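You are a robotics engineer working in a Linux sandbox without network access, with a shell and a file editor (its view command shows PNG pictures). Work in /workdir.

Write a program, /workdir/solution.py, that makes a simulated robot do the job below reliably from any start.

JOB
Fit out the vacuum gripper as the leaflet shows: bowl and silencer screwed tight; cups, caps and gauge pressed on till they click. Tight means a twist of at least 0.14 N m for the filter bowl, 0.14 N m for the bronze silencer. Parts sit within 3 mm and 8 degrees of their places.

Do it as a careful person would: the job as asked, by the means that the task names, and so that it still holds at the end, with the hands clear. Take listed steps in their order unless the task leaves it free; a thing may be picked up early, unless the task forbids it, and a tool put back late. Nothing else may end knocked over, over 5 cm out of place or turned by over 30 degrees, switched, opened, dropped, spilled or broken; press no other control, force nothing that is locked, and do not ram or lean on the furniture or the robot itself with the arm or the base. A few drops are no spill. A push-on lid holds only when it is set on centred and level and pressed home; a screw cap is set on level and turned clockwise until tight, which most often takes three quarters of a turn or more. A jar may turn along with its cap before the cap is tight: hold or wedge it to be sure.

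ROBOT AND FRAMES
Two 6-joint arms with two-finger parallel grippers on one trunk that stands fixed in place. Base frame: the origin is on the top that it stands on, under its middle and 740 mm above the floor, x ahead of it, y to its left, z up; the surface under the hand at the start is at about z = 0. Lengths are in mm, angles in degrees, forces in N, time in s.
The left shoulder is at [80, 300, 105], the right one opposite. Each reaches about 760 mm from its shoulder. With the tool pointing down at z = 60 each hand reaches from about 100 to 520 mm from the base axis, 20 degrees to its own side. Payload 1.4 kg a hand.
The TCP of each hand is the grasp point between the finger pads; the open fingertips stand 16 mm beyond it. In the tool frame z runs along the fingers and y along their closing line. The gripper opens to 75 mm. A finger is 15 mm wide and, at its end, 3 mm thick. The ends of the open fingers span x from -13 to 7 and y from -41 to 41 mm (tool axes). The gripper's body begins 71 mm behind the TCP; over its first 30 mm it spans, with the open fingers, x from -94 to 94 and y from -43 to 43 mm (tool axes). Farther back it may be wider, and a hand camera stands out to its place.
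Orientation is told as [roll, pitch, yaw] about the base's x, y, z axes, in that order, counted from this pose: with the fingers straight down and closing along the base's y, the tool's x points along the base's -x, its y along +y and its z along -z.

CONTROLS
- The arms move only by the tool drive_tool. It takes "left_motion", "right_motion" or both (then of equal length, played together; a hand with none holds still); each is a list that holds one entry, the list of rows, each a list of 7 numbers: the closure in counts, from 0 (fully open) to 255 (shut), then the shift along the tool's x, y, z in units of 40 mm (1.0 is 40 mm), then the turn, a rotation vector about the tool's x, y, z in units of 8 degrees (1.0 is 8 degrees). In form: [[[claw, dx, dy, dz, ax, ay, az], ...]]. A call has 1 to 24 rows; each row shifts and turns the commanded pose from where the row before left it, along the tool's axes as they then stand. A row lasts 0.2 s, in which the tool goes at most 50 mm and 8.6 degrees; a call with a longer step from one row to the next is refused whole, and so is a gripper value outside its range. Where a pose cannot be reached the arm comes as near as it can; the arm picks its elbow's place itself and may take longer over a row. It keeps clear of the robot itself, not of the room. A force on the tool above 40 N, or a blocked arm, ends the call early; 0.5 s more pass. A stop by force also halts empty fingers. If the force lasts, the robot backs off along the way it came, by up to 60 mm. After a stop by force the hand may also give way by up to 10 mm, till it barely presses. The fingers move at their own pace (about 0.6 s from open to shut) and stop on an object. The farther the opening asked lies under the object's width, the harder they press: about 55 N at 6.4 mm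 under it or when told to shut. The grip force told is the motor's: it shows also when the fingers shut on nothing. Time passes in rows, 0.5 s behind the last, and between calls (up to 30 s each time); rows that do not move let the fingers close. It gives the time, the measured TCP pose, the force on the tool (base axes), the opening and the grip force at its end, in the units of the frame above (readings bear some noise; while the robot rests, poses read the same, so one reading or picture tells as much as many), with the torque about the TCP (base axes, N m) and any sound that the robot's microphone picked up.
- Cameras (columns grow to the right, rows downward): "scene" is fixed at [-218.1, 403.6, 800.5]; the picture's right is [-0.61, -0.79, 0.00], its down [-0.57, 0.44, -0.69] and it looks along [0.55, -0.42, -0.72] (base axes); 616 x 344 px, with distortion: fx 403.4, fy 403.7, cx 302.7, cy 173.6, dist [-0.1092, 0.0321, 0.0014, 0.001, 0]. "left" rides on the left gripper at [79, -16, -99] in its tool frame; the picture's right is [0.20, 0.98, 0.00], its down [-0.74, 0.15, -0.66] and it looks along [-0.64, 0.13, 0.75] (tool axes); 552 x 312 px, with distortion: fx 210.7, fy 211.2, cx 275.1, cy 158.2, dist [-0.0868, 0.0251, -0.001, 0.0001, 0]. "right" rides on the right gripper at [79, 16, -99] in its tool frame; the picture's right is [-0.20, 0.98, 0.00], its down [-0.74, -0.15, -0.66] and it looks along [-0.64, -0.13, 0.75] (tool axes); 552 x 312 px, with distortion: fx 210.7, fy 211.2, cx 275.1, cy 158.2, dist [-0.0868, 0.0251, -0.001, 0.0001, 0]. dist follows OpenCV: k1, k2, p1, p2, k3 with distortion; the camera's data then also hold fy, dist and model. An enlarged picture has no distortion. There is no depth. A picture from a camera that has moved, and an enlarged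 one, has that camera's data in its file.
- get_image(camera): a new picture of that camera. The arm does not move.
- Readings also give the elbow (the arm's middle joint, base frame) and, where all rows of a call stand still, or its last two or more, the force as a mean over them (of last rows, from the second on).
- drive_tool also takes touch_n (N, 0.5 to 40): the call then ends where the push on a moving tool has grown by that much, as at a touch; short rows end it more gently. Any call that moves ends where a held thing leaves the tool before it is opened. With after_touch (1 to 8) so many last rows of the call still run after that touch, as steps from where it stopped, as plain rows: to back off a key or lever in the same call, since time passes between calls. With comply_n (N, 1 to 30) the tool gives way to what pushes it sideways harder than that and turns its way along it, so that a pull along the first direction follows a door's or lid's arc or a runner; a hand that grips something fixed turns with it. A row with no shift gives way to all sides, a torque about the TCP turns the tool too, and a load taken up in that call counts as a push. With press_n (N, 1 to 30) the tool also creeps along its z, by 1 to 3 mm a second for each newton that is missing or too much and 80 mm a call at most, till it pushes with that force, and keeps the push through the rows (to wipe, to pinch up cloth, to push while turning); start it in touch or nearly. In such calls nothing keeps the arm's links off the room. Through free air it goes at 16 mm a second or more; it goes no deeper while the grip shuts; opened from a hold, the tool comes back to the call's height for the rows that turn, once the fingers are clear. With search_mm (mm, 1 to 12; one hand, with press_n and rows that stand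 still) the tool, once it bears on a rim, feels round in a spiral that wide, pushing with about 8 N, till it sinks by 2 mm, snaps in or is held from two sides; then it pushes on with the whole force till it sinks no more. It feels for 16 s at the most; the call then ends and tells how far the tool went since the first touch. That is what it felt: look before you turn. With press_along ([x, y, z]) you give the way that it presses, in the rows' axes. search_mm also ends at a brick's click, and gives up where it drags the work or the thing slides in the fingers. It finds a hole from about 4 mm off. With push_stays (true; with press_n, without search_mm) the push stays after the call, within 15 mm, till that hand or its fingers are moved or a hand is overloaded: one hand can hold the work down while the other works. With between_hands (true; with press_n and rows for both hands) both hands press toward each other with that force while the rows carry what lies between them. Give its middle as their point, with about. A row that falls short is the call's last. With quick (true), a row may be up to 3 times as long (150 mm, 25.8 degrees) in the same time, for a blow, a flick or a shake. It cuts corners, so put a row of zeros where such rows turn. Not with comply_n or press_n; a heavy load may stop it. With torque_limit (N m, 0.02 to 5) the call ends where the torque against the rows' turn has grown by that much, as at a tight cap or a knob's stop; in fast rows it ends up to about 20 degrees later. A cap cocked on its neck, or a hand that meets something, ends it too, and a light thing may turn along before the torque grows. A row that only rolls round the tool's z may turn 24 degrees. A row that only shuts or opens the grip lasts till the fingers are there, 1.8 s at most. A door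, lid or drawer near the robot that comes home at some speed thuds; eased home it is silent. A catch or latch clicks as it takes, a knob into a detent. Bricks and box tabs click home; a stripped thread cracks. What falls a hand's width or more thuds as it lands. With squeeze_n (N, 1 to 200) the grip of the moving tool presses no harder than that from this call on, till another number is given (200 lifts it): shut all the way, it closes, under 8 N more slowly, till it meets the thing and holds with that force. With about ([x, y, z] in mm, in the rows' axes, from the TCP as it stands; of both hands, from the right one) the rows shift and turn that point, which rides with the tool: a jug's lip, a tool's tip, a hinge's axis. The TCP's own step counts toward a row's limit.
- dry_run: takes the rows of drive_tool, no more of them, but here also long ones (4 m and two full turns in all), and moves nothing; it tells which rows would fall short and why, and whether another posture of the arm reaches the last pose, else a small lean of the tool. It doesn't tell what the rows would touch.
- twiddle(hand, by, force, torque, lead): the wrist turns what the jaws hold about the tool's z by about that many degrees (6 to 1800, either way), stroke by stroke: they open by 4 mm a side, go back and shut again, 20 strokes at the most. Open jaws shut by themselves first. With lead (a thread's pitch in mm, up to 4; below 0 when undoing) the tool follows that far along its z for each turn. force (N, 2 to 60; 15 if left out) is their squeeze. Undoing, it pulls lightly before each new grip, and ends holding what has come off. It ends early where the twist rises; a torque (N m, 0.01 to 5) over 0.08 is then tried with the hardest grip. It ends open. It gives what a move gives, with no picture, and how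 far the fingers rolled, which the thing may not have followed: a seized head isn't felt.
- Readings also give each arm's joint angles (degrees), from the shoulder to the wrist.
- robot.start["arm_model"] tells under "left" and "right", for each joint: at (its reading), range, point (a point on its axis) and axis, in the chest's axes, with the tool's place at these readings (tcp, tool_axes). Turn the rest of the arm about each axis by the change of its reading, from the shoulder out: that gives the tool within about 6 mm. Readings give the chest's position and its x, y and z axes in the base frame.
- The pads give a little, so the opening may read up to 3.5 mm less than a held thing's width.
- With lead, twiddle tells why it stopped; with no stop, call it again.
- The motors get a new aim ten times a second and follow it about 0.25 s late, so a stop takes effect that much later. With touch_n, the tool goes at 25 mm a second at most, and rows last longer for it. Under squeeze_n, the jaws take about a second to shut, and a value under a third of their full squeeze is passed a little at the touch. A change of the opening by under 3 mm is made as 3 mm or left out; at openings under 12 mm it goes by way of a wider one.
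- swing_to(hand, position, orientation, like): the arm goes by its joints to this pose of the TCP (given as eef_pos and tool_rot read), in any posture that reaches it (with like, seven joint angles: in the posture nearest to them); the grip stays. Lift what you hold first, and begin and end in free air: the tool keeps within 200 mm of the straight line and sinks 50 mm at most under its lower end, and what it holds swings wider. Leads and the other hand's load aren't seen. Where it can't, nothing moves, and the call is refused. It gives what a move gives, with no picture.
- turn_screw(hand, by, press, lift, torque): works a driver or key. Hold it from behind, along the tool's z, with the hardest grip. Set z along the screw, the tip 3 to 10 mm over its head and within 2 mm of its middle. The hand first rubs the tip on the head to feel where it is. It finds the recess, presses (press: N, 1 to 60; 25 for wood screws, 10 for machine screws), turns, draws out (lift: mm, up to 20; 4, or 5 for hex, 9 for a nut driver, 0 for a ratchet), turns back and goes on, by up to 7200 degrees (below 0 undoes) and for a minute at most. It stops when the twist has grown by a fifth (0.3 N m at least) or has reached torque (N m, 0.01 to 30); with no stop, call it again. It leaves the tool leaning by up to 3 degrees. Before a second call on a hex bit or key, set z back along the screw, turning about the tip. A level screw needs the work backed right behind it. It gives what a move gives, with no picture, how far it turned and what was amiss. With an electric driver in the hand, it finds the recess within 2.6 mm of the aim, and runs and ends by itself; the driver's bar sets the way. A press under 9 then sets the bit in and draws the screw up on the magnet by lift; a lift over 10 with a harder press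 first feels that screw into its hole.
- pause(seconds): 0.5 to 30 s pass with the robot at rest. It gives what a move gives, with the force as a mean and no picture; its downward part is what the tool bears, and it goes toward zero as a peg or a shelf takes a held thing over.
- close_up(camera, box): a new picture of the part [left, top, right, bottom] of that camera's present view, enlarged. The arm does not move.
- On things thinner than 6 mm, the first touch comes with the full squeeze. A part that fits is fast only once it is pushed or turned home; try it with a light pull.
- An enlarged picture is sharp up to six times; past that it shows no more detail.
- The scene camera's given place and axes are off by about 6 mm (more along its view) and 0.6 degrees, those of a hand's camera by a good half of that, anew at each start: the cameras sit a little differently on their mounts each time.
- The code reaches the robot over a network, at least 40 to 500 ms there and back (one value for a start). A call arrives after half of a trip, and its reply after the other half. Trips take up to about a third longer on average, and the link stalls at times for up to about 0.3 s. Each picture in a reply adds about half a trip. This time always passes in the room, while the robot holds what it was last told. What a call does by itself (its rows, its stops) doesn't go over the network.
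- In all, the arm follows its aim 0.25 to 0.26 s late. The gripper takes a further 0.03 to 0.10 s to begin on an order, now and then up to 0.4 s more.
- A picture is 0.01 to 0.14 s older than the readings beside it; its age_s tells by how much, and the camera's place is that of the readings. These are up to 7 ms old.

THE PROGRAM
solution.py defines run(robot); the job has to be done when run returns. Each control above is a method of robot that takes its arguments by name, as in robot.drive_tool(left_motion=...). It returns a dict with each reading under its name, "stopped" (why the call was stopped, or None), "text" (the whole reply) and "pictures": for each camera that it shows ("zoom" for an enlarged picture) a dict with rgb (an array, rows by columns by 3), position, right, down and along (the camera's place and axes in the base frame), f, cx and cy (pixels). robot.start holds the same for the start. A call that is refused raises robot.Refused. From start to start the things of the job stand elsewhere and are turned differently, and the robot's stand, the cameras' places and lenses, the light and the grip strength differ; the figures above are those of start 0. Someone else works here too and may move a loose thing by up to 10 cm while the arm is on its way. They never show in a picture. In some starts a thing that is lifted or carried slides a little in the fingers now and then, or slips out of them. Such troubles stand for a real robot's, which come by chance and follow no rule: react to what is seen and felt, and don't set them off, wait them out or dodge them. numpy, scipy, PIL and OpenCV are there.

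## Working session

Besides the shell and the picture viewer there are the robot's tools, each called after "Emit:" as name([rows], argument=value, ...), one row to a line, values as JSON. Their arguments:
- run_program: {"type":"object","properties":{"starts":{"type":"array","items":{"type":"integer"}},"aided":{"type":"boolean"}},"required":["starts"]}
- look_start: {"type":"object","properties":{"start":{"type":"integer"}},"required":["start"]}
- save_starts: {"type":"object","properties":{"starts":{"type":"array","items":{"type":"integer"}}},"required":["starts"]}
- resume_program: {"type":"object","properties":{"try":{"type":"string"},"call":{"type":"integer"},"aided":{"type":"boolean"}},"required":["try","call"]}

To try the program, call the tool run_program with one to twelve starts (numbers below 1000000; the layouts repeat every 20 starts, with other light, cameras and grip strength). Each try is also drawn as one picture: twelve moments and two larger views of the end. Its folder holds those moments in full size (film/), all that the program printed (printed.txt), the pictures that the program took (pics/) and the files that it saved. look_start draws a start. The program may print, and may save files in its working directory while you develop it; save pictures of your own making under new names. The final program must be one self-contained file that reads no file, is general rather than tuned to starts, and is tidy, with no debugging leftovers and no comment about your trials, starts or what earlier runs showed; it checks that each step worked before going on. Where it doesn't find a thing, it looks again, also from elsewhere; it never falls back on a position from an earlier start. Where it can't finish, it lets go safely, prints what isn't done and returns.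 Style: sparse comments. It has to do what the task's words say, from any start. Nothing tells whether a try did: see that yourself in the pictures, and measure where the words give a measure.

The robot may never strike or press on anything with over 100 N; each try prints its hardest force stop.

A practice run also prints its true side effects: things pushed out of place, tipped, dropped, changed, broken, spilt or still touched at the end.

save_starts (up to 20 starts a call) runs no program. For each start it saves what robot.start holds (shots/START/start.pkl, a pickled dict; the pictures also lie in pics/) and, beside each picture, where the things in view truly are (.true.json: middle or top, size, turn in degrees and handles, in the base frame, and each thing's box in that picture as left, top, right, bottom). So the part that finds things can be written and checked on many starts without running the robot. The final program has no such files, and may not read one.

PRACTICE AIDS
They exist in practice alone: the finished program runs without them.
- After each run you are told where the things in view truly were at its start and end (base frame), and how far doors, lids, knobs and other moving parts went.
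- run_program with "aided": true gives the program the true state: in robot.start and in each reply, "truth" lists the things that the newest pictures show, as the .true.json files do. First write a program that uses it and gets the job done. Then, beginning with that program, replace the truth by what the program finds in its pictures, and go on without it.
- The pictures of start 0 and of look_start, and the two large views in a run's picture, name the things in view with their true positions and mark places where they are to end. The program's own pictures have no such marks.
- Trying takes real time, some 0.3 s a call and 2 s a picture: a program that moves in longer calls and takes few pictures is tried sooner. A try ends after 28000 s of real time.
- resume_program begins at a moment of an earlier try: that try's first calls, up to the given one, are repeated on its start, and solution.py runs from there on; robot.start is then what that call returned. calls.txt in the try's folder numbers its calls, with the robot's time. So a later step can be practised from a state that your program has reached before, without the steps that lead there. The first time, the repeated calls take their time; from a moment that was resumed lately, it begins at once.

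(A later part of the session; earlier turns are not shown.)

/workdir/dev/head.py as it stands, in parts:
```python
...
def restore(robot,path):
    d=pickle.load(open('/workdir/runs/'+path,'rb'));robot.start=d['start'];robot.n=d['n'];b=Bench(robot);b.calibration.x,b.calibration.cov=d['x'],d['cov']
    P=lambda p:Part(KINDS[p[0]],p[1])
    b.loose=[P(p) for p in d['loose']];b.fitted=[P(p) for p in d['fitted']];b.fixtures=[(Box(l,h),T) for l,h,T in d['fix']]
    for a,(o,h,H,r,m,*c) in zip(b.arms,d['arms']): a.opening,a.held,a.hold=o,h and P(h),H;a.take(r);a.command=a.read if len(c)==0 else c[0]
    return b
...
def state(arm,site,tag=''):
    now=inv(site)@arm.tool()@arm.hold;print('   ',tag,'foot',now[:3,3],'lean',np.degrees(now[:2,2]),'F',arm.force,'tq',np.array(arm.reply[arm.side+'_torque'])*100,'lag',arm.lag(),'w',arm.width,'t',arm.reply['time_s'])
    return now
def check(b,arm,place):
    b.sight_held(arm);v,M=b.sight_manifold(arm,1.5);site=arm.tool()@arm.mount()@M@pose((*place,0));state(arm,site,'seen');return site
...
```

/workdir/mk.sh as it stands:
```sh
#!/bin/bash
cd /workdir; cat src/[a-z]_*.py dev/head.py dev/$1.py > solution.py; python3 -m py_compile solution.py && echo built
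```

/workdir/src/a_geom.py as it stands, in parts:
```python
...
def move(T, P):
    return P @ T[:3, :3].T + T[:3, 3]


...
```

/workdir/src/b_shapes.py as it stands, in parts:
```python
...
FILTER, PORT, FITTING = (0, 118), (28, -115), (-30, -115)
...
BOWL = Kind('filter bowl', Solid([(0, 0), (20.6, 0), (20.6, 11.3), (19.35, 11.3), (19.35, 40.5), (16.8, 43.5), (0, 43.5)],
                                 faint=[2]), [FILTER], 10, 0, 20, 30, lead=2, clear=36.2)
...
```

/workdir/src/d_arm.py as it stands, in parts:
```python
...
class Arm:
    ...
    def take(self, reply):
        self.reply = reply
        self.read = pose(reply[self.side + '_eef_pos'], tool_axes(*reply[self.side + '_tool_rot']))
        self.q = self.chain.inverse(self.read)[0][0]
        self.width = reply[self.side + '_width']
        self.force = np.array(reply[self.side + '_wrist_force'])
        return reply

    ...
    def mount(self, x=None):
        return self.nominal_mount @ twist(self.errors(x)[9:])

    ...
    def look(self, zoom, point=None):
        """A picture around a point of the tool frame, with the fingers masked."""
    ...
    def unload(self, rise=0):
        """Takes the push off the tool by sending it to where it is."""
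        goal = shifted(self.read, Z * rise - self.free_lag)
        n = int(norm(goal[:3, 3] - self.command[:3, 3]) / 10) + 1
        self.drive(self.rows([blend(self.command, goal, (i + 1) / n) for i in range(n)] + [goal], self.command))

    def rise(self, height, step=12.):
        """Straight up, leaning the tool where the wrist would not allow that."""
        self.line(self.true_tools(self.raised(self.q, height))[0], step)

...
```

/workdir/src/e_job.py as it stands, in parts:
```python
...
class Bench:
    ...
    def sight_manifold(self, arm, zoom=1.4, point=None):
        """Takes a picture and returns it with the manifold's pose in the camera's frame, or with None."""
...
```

View /workdir/pics/a.png

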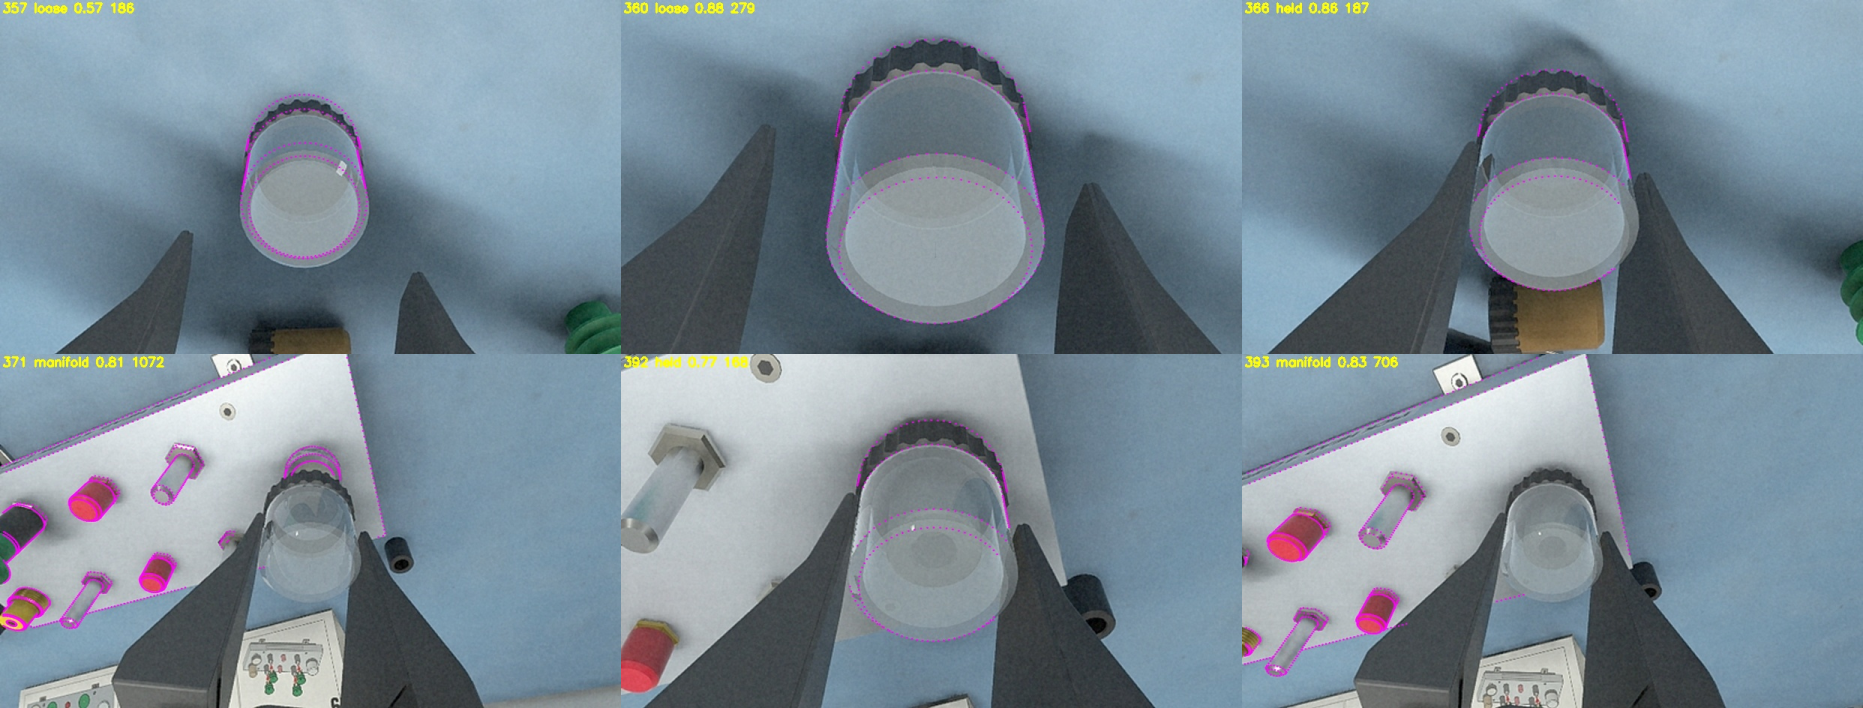

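```bash
cd /workdir && cat > dev/x7.py <<'EOF'
def main(robot):
    b=restore(robot,'014_start21/state_bowlon.pkl');L,R=b.arms;arm=L;arm.free_lag=Z*3
    site=check(b,arm,FILTER);arm.unload();state(arm,site)
    for k in range(3):
        r=arm.take(robot.twiddle(hand='left',by=360,force=20,torque=.25,lead=2));print(r['text']);arm.command=arm.read;state(arm,site,'tw')
        v,M=b.sight_manifold(arm,1.5);arm.look(3,move(arm.hold,BOWL.shape.centre))
        if 'tight' in r['text'] or r['stopped']: break
    arm.rise(35);v,M=b.sight_manifold(arm,1.5);arm.look(3,move(arm.mount()@M,np.array([*FILTER,22])))
EOF
./mk.sh x7
```

```text
built
```

Emit:
resume_program(try="014_start21", call=393)

```text
start 21: the program ran to its end; ended at 705 s after 15 calls; force stops 0; side effects: head bowl is still touched; picture: runs/015_start21/film.png
truly, at the start (base frame, mm): spacer sleeve middle [233.0, 211.0, 13.0], turned 140.0 degrees; spacer sleeve middle [182.0, 367.0, 13.0], turned -157.0 degrees; spacer sleeve middle [437.0, 208.0, 13.0], turned 122.0 degrees; spacer sleeve middle [283.0, 347.0, 13.0], turned 105.0 degrees; filter element middle [460.0, -208.0, 13.0], turned -16.0 degrees; ejector cartridge middle [156.0, -20.0, 22.0], turned 21.0 degrees; suction cup middle [114.0, 137.0, 18.0], turned -69.0 degrees; suction cup middle [231.0, 125.0, 18.0], turned -64.0 degrees; suction cup middle [154.0, 48.0, 18.0], turned -55.0 degrees; suction cup middle [420.0, 398.0, 18.0], turned 128.0 degrees; blanking cap middle [216.0, -213.0, 9.0], turned 96.0 degrees; blanking cap middle [399.0, -114.0, 9.0], turned -21.0 degrees; filter bowl middle [348.0, -344.0, 22.0], turned -116.0 degrees; bronze silencer middle [235.0, -59.0, 16.0], turned 123.0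 degrees; vacuum gauge middle [389.0, -232.0, 38.0], turned -81.0 degrees; parts stand middle [385.0, -207.0, 17.0], turned -81.0 degrees
truly, at the end (base frame, mm): spacer sleeve middle [306.0, -5.0, 63.0], turned 110.0 degrees; spacer sleeve middle [182.0, 367.0, 13.0], turned -157.0 degrees; spacer sleeve middle [437.0, 208.0, 13.0], turned 122.0 degrees; filter element middle [335.0, 168.0, 69.0], turned -6.0 degrees; ejector cartridge middle [363.0, -65.0, 50.0], turned 53.0 degrees; suction cup middle [114.0, 137.0, 18.0], turned -69.0 degrees; suction cup middle [306.0, -5.0, 93.0], turned 37.0 degrees; suction cup middle [154.0, 48.0, 18.0], turned -55.0 degrees; suction cup middle [420.0, 398.0, 18.0], turned 128.0 degrees; blanking cap middle [306.0, 50.0, 60.0], turned 29.0 degrees; blanking cap middle [364.0, 50.0, 59.0], turned -57.0 degrees; filter bowl middle [335.0, 168.0, 74.0], turned 155.0 degrees; bronze silencer middle [235.0, -59.0, 16.0], turned 123.0 degrees; vacuum gauge middle [305.0, -65.0, 61.0], turned -110.0 degrees; gripper leaflet middle [598.0, -67.0, 133.0], turned -87.0 degrees; parts stand middle [385.0, -207.0, 17.0], turned -81.0 degrees
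.0]
right_width: 53.0
right_grip_force: 0.2
right_joint angles: [-45.6, -5.1, 0.0, 87.7, 72.2, 89.8, -0.3]
right_elbow: [58.0, -297.2, 367.8]
chest position: [0.1, 0.0, 105.0]
chest axes: [[1.0, 0.0, 0.0], [0.0, 1.0, 0.0], [0.0, 0.0, 1.0]]
fingers rolled: 117.0
strokes: 5
    tw foot [-1.  -0.7  7.4] lean [-1.7 -1.1] F [0.4 0.1 0.3] tq [ 0. -4.  5.] lag [0. 0. 0.] w 75.0 t 563.0
      [398] manifold 0.71 815 [ 1.3 -0.3  2.  -0.2  0.  -0.2]
      [400] twiddle: fingers rolled: 3.0 | strokes: 3
time_s: 630.4
left_eef_pos: [329.4, 165.6, 82.1]
left_tool_rot: [0.8, 1.4, -151.9]
left_wrist_force: [1.1, -1.4, 1.2]
left_mean force: [1.31, -1.01, 0.71]
left_torque: [0.02, 0.02, 0.08]
left_width: 75.0
left_grip_force: 0.0
left_joint angles: [34.4, 1.0, 0.0, 113.7, 64.0, 90.8, -117.5]
left_elbow: [80.0, 286.2, 369.1]
right_eef_pos: [266.1, -509.8, 223.0]
right_tool_rot: [0.1, -25.2, -45.3]
right_wrist_force: [-0.3, -0.6, 0.4]
right_mean force: [0.18, 0.09, 0.3]
right_torque: [-0.02, -0.01, -0.02]
right_width: 53.0
right_grip_force: 0.1
right_joint angles: [-45.6, -5.1, 0.0, 87.7, 72.2, 89.7, -0.3]
right_elbow: [57.0, -297.1, 368.0]
chest position: [0.1, 0.0, 105.0]
chest axes: [[1.0, 0.0, 0.0], [0.0, 1.0, 0.0], [0.0, 0.0, 1.0]]
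fingers rolled: 3.0
strokes: 3
    tw foot [-4.3 -1.1  0.2] lean [-1.4 -1.9] F [ 1.1 -1.4  1.2] tq [2. 2. 8.] lag [0. 0. 0.] w 75.0 t 630.4
      [401] manifold 0.75 683 [ 0.6  0.   1.6 -0.  -0.  -0.1]
      [403] twiddle: fingers rolled: 3.0 | strokes: 3
time_s: 700.1
left_eef_pos: [326.4, 163.5, 74.9]
left_tool_rot: [0.2, 1.7, -152.8]
left_wrist_force: [1.2, -0.1, -0.5]
left_mean force: [0.7, 0.09, 0.44]
left_torque: [0.04, 0.05, 0.02]
left_width: 75.0
left_grip_force: 0.0
left_joint angles: [35.4, 1.3, 0.0, 115.1, 62.6, 91.4, -117.3]
left_elbow: [81.1, 284.9, 368.9]
right_eef_pos: [266.0, -509.6, 223.1]
right_tool_rot: [0.1, -25.2, -45.3]
right_wrist_force: [0.9, -0.3, -0.3]
right_mean force: [0.18, 0.09, -0.06]
right_torque: [-0.03, -0.01, -0.01]
right_width: 53.0
right_grip_force: 0.0
right_joint angles: [-45.6, -5.2, 0.0, 87.7, 72.2, 89.7, -0.3]
right_elbow: [57.0, -297.1, 368.0]
chest position: [0.1, 0.0, 105.0]
chest axes: [[1.0, 0.0, 0.0], [0.0, 1.0, 0.0], [0.0, 0.0, 1.0]]
fingers rolled: 3.0
strokes: 3
    tw foot [-7.4 -2.6 -7.2] lean [-1.4 -2.5] F [ 1.2 -0.1 -0.5] tq [4. 5. 2.] lag [0. 0. 0.] w 75.0 t 700.1
      [404] manifold 0.67 598 [-0.2 -0.3  1.1 -0.2  0.3 -0.3]
      [407] manifold 0.78 1140 [ 0.1 -0.2  1.5 -0.4  0.1  0. ]
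```

```bash
cd /workdir; ls; ls src dev runs; wc -l src/* dev/head.py; cat mk.sh; cat src/a_geom.py src/b_shapes.py
```

```text
__pycache__
dev
mk.sh
pics
runs
shots
solution.py
src
start0
dev:
base0.py
fit0.py
head.py
init.pkl
kin0.py
l.py
l2.py
m.py
t1.py
t10.py
t11.py
t12.py
t13.py
t14.py
t15.py
t2.py
t3.py
t4.py
t5.py
t6.py
t7.py
t8.py
t9.py
util.py
x1.py
x2.py
x3.py
x4.py
x5.py
x6.py
x7.py

runs:
002_start1
003_start1
004_start1
005_start1
006_start1
007_start1
007_start21
008_start21
009_start21
010_start21
011_start21
012_start21
013_start21
014_start21
015_start21

src:
a_geom.py
b_shapes.py
c_vision.py
d_arm.py
e_job.py
   78 src/a_geom.py
  146 src/b_shapes.py
  203 src/c_vision.py
  298 src/d_arm.py
  274 src/e_job.py
   72 dev/head.py
 1071 total
#!/bin/bash
cd /workdir; cat src/[a-z]_*.py dev/head.py dev/$1.py > solution.py; python3 -m py_compile solution.py && echo built
import cv2
import numpy as np
from numpy.linalg import inv, norm
from scipy.spatial.transform import Rotation as Rot

X, Y, Z = np.eye(3)


# ---------------------------------------------------------------- geometry

def pose(p=(0, 0, 0), R=None):
    T = np.eye(4)
    T[:3, 3] = p
    if R is not None:
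        T[:3, :3] = R
    return T


def spin(degrees):
    return Rot.from_rotvec(degrees, degrees=True).as_matrix()


def spin_of(R):
    return Rot.from_matrix(R).as_rotvec(degrees=True)


def twist(v):
    return pose(v[:3], spin(v[3:]))


def twist_of(T):
    return np.r_[T[:3, 3], spin_of(T[:3, :3])]


def move(T, P):
    return P @ T[:3, :3].T + T[:3, 3]


def shifted(T, d):
    return pose(d) @ T


def unit(v):
    return v / (norm(v, axis=-1, keepdims=True) + 1e-12)


def angle(a, b):
    return np.degrees(np.arctan2(norm(np.cross(a, b)), a @ b))


def turn_onto(a, b):
    return spin(unit(np.cross(a, b)) * angle(a, b))


def blend(A, B, s):
    R = A[:3, :3] @ spin(s * spin_of(A[:3, :3].T @ B[:3, :3]))
    return pose(A[:3, 3] + s * (B[:3, 3] - A[:3, 3]), R)


def tool_axes(roll, pitch, yaw):
    return Rot.from_euler('xyz', [roll, pitch, yaw], degrees=True).as_matrix() @ np.diag([-1., 1, -1])


def segment(a, b, step=2.):
    a, b = np.asarray(a, float), np.asarray(b, float)
    n = max(2, int(norm(b - a) / step))
    return a + (np.arange(n)[:, None] + .5) / n * (b - a), np.tile(unit(b - a), (n, 1))


def circle(r, z, step=1.5):
    t = np.linspace(0, 2 * np.pi, int(np.clip(2 * np.pi * r / step, 10, 80)), endpoint=False)
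    return np.c_[r * np.cos(t), r * np.sin(t), 0 * t + z], np.c_[-np.sin(t), np.cos(t), 0 * t]


def join(edges):
    return np.vstack([e[0] for e in edges]), np.vstack([e[1] for e in edges])


# ---------------------------------------------------------------- shapes

class Solid:
    """Body of revolution about z, given by its outline of (radius, height) from foot to top."""

    def __init__(self, outline, faint=(), step=.8):
        self.outline, self.step = np.array(outline, float), step
        o = self.outline
        self.radius, self.height = o.max(0)
        self.centre = Z * self.height / 2
        self.bound = np.hypot(self.radius, self.height / 2)
        self.rims = [circle(r, z, step) for i, (r, z) in enumerate(o) if r > 0 and i not in faint]
        section = np.zeros((int(self.height * 20) + 21, int(self.radius * 20) + 31), np.uint8)
        corners = np.where(o[:, :1] > 0, o, o - [.5, 0]) * 20 + 10
        cv2.fillPoly(section, [np.round(corners).astype(np.int32)], 1)
        self.section = cv2.erode(section, np.ones((3, 3), np.uint8)) > 0

    def edges(self, eye):
        edges = list(self.rims)
        reach, side = np.hypot(eye[0], eye[1]), np.arctan2(eye[1], eye[0])
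        for (r0, z0), (r1, z1) in zip(self.outline, self.outline[1:]):
            if z1 - z0 > 2.2:
                cos = (r0 - (r1 - r0) / (z1 - z0) * (z0 - eye[2])) / reach
                for t in side + np.array([-1, 1]) * np.arccos(cos) if abs(cos) < 1 else ():
                    e = np.array([np.cos(t), np.sin(t), 0])
                    edges.append(segment(r0 * e + z0 * Z, r1 * e + z1 * Z, self.step))
        return join(edges)

    def blocks(self, P, ray):
        t = ((self.centre - P) * ray).sum(1)
        low, high = np.maximum(t - self.bound, .4), np.maximum(t + self.bound, .4)
        steps = low[:, None] + (high - low)[:, None] * np.linspace(0, 1, 32) ** 2
        P = P[:, None] + ray[:, None] * steps[..., None]
        rows, cols = self.section.shape
        r = (np.hypot(P[..., 0], P[..., 1]) * 20 + 10).astype(int).clip(0, cols - 1)
        return self.section[(P[..., 2] * 20 + 10).astype(int).clip(0, rows - 1), r].any(1)

    def distance(self, P):
        d = np.stack([np.hypot(P[..., 0], P[..., 1]) - self.radius,
                      abs(P[..., 2] - self.height / 2) - self.height / 2], -1)
        return norm(np.maximum(d, 0), axis=-1) + np.minimum(d.max(-1), 0)


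class Nut(Solid):
    def __init__(self, r, height):
        super().__init__([(0, 0), (.86 * r, 0), (.86 * r, height), (0, height)])
        v = [r * np.array([np.cos(t), np.sin(t), 0]) for t in np.radians(np.arange(0, 361, 60))]
        self.lines = join([segment(a + z * Z, b + z * Z) for a, b in zip(v, v[1:]) for z in (0, height)])

    def edges(self, eye):
        return self.lines


class Box:
    def __init__(self, low, high):
        low, high = np.array(low, float), np.array(high, float)
        self.centre, self.half = (low + high) / 2, (high - low) / 2
        self.bound = norm(self.half)
        signs = np.array([(a, b, c) for a in (-1, 1) for b in (-1, 1) for c in (-1, 1)])
        self.corners = self.centre + signs * self.half
        self.lines = join([segment(self.corners[i], self.corners[j], 3.) for i in range(8) for j in range(i)
                           if abs(signs[i] - signs[j]).sum() == 2])

    def edges(self, eye):
        return self.lines

    def blocks(self, P, ray):
        a, b = ((self.centre + side * (self.half - .02) - P) / (ray + 1e-9) for side in (-1, 1))
        return np.maximum(np.minimum(a, b).max(1), .4) < np.maximum(a, b).min(1)

    def distance(self, P):
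        d = abs(P - self.centre) - self.half
        return norm(np.maximum(d, 0), axis=-1) + np.minimum(d.max(-1), 0)


def post(r, foot, top, chamfer):
    return Solid([(0, foot), (r, foot), (r, top - chamfer), (r - chamfer, top), (0, top)], step=1.5)


# The manifold's frame: origin on its top between the nipples, y toward the filter.
DECK = 46.
NIPPLES = [(29, 0), (-29, 0)]
STEMS = [(29, 55), (29, -55), (-29, 55), (-29, -55)]
FILTER, PORT, FITTING = (0, 118), (28, -115), (-30, -115)
PLATE = Box((-55, -145, -30), (55, 150, 0))
MANIFOLD = [(PLATE, pose())] + [(shape, pose((*xy, 0))) for shape, places in [
    (Nut(9.35, 4.1), STEMS), (post(4.95, 4.1, 41.15, 1.5), STEMS),
    (Nut(8.85, 2.7), NIPPLES), (post(3.9, 2.7, 15., 1.2), NIPPLES),
    (Solid([(0, 0), (15, 0), (15, 10.15), (0, 10.15)], step=1.5), [FILTER]), (post(4.85, 10.15, 24.1, 1.45), [FILTER]),
    (Solid([(6, 0), (11.25, 0), (11.25, 9.2), (10.4, 10), (6, 10)], faint=[0], step=1.5), [PORT]),
    (Solid([(4.1, 0), (7.6, 0), (7.6, 8), (7.35, 10.6), (4.1, 10.6)], faint=[0], step=1.5), [FITTING])] for xy in places]


def finger_outline(width):
    """Edges of the two fingers as their own camera sees them, in the tool frame."""
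    lines = [((-5.3, 0, 15), (-40.7, 1.9, -24)), ((6.7, .3, 16), (6.7, 2, 16)),
             ((7, 3.5, 12), (7, 7.1, -8)), ((7, 8.8, -14), (7, 17.2, -34))]
    return join([segment(*(np.array(line) + Y * width / 2) * [1, side, 1], .3 if line[0][2] == 16 else 1.5)
                 for side in (-1, 1) for line in lines])


FINGER = np.array([(-5.3, 0, 16), (6.7, 0, 16), (6.7, 2.5, 16), (7, 7.5, -11), (7, 20, -42), (7, 2, -42), (-55, 2, -42)])




def tube(bore, r, height):
    c = .72
    return Solid([(bore, c), (bore + c, 0), (r - c, 0), (r, c), (r, height - c), (r - c, height), (bore + c, height),
                  (bore, height - c), (bore, c)], faint=[0, 1, 2, 5, 6, 8])


class Kind:
    """A kind of part. Its foot meets the manifold at the height `entry` and is home at `seat`;
    the fingertips reach `grip` below its top."""

    def __init__(self, name, shape, places, entry, seat, grip, squeeze, push=0, lead=0, clear=0):
        self.name, self.shape, self.places, self.entry, self.seat = name, shape, places, entry, seat
        self.grip, self.squeeze, self.push, self.lead = grip, squeeze, push, lead
        self.clear = clear or entry
        self.width = 2 * shape.radius
        self.opening = min(75, self.width + 20)
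        t = np.arange(8) * np.pi / 4
        self.points = np.array([(r * np.cos(a), r * np.sin(a), z) for a in t
                                for r, z in shape.outline[shape.outline[:, 0] > 3]])

    def hold(self, lean):
        """The pose of the standing part in a tool that leans about its closing line."""
        R = tool_axes(0, -lean, 0).T
        return pose((0, 0, 16 - self.grip / 2) - R @ Z * (self.shape.height - self.grip / 2), R)


CAP = Kind('cap', Solid([(0, 0), (7.9, 0), (7.9, 15.95), (6.5, 18.05), (0, 18.05)]), NIPPLES, 15, 4.8, 11, 40, push=22)
ELEMENT = Kind('filter element', tube(5.45, 11.97, 26), [FILTER], 24.1, 10.15, 14, 30)
BOWL = Kind('filter bowl', Solid([(0, 0), (20.6, 0), (20.6, 11.3), (19.35, 11.3), (19.35, 40.5), (16.8, 43.5), (0, 43.5)],
                                 faint=[2]), [FILTER], 10, 0, 20, 30, lead=2, clear=36.2)
CARTRIDGE = Kind('cartridge', Solid([(0, 0), (4.5, 0), (5.7, 1.5), (5.7, 28), (8.5, 28), (8.5, 42.3), (7.8, 43), (3, 43), (0, 43)],
                                    faint=[2, 3]), [PORT], 10, -18, 13, 30)
SILENCER = Kind('silencer', Solid([(11.7, 0), (15.7, 0), (15.7, 11.2), (15.4, 11.2), (15.4, 42), (12.9, 45), (0, 45)],
                                  faint=[2]), [PORT], 10, 0, 20, 30, lead=2, clear=25)
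GAUGE = Kind('gauge', Solid([(0, 0), (4, 0), (4, 13), (7, 13), (7, 19), (19.9, 19), (19.9, 34), (18.05, 34), (0, 34)],
                            faint=[2, 3, 4]), [FITTING], 10.6, -2.4, 14, 40, push=25)
SLEEVE = Kind('sleeve', tube(5.45, 9.47, 25.5), STEMS, 41.15, 4.1, 14, 30)
CUP = Kind('cup', Solid([(0, 0), (9.45, 0), (9.45, 12), (15.45, 16.1), (10, 20.3), (15.45, 24.65), (10, 28.5), (17.72, 36.15),
                         (2.9, 29.15), (0, 29.15)], faint=[2, 4, 6]), STEMS, 41.15, 29.8, 23, 12, push=22)
KINDS = [CAP, ELEMENT, BOWL, CARTRIDGE, SILENCER, GAUGE, SLEEVE, CUP]
```

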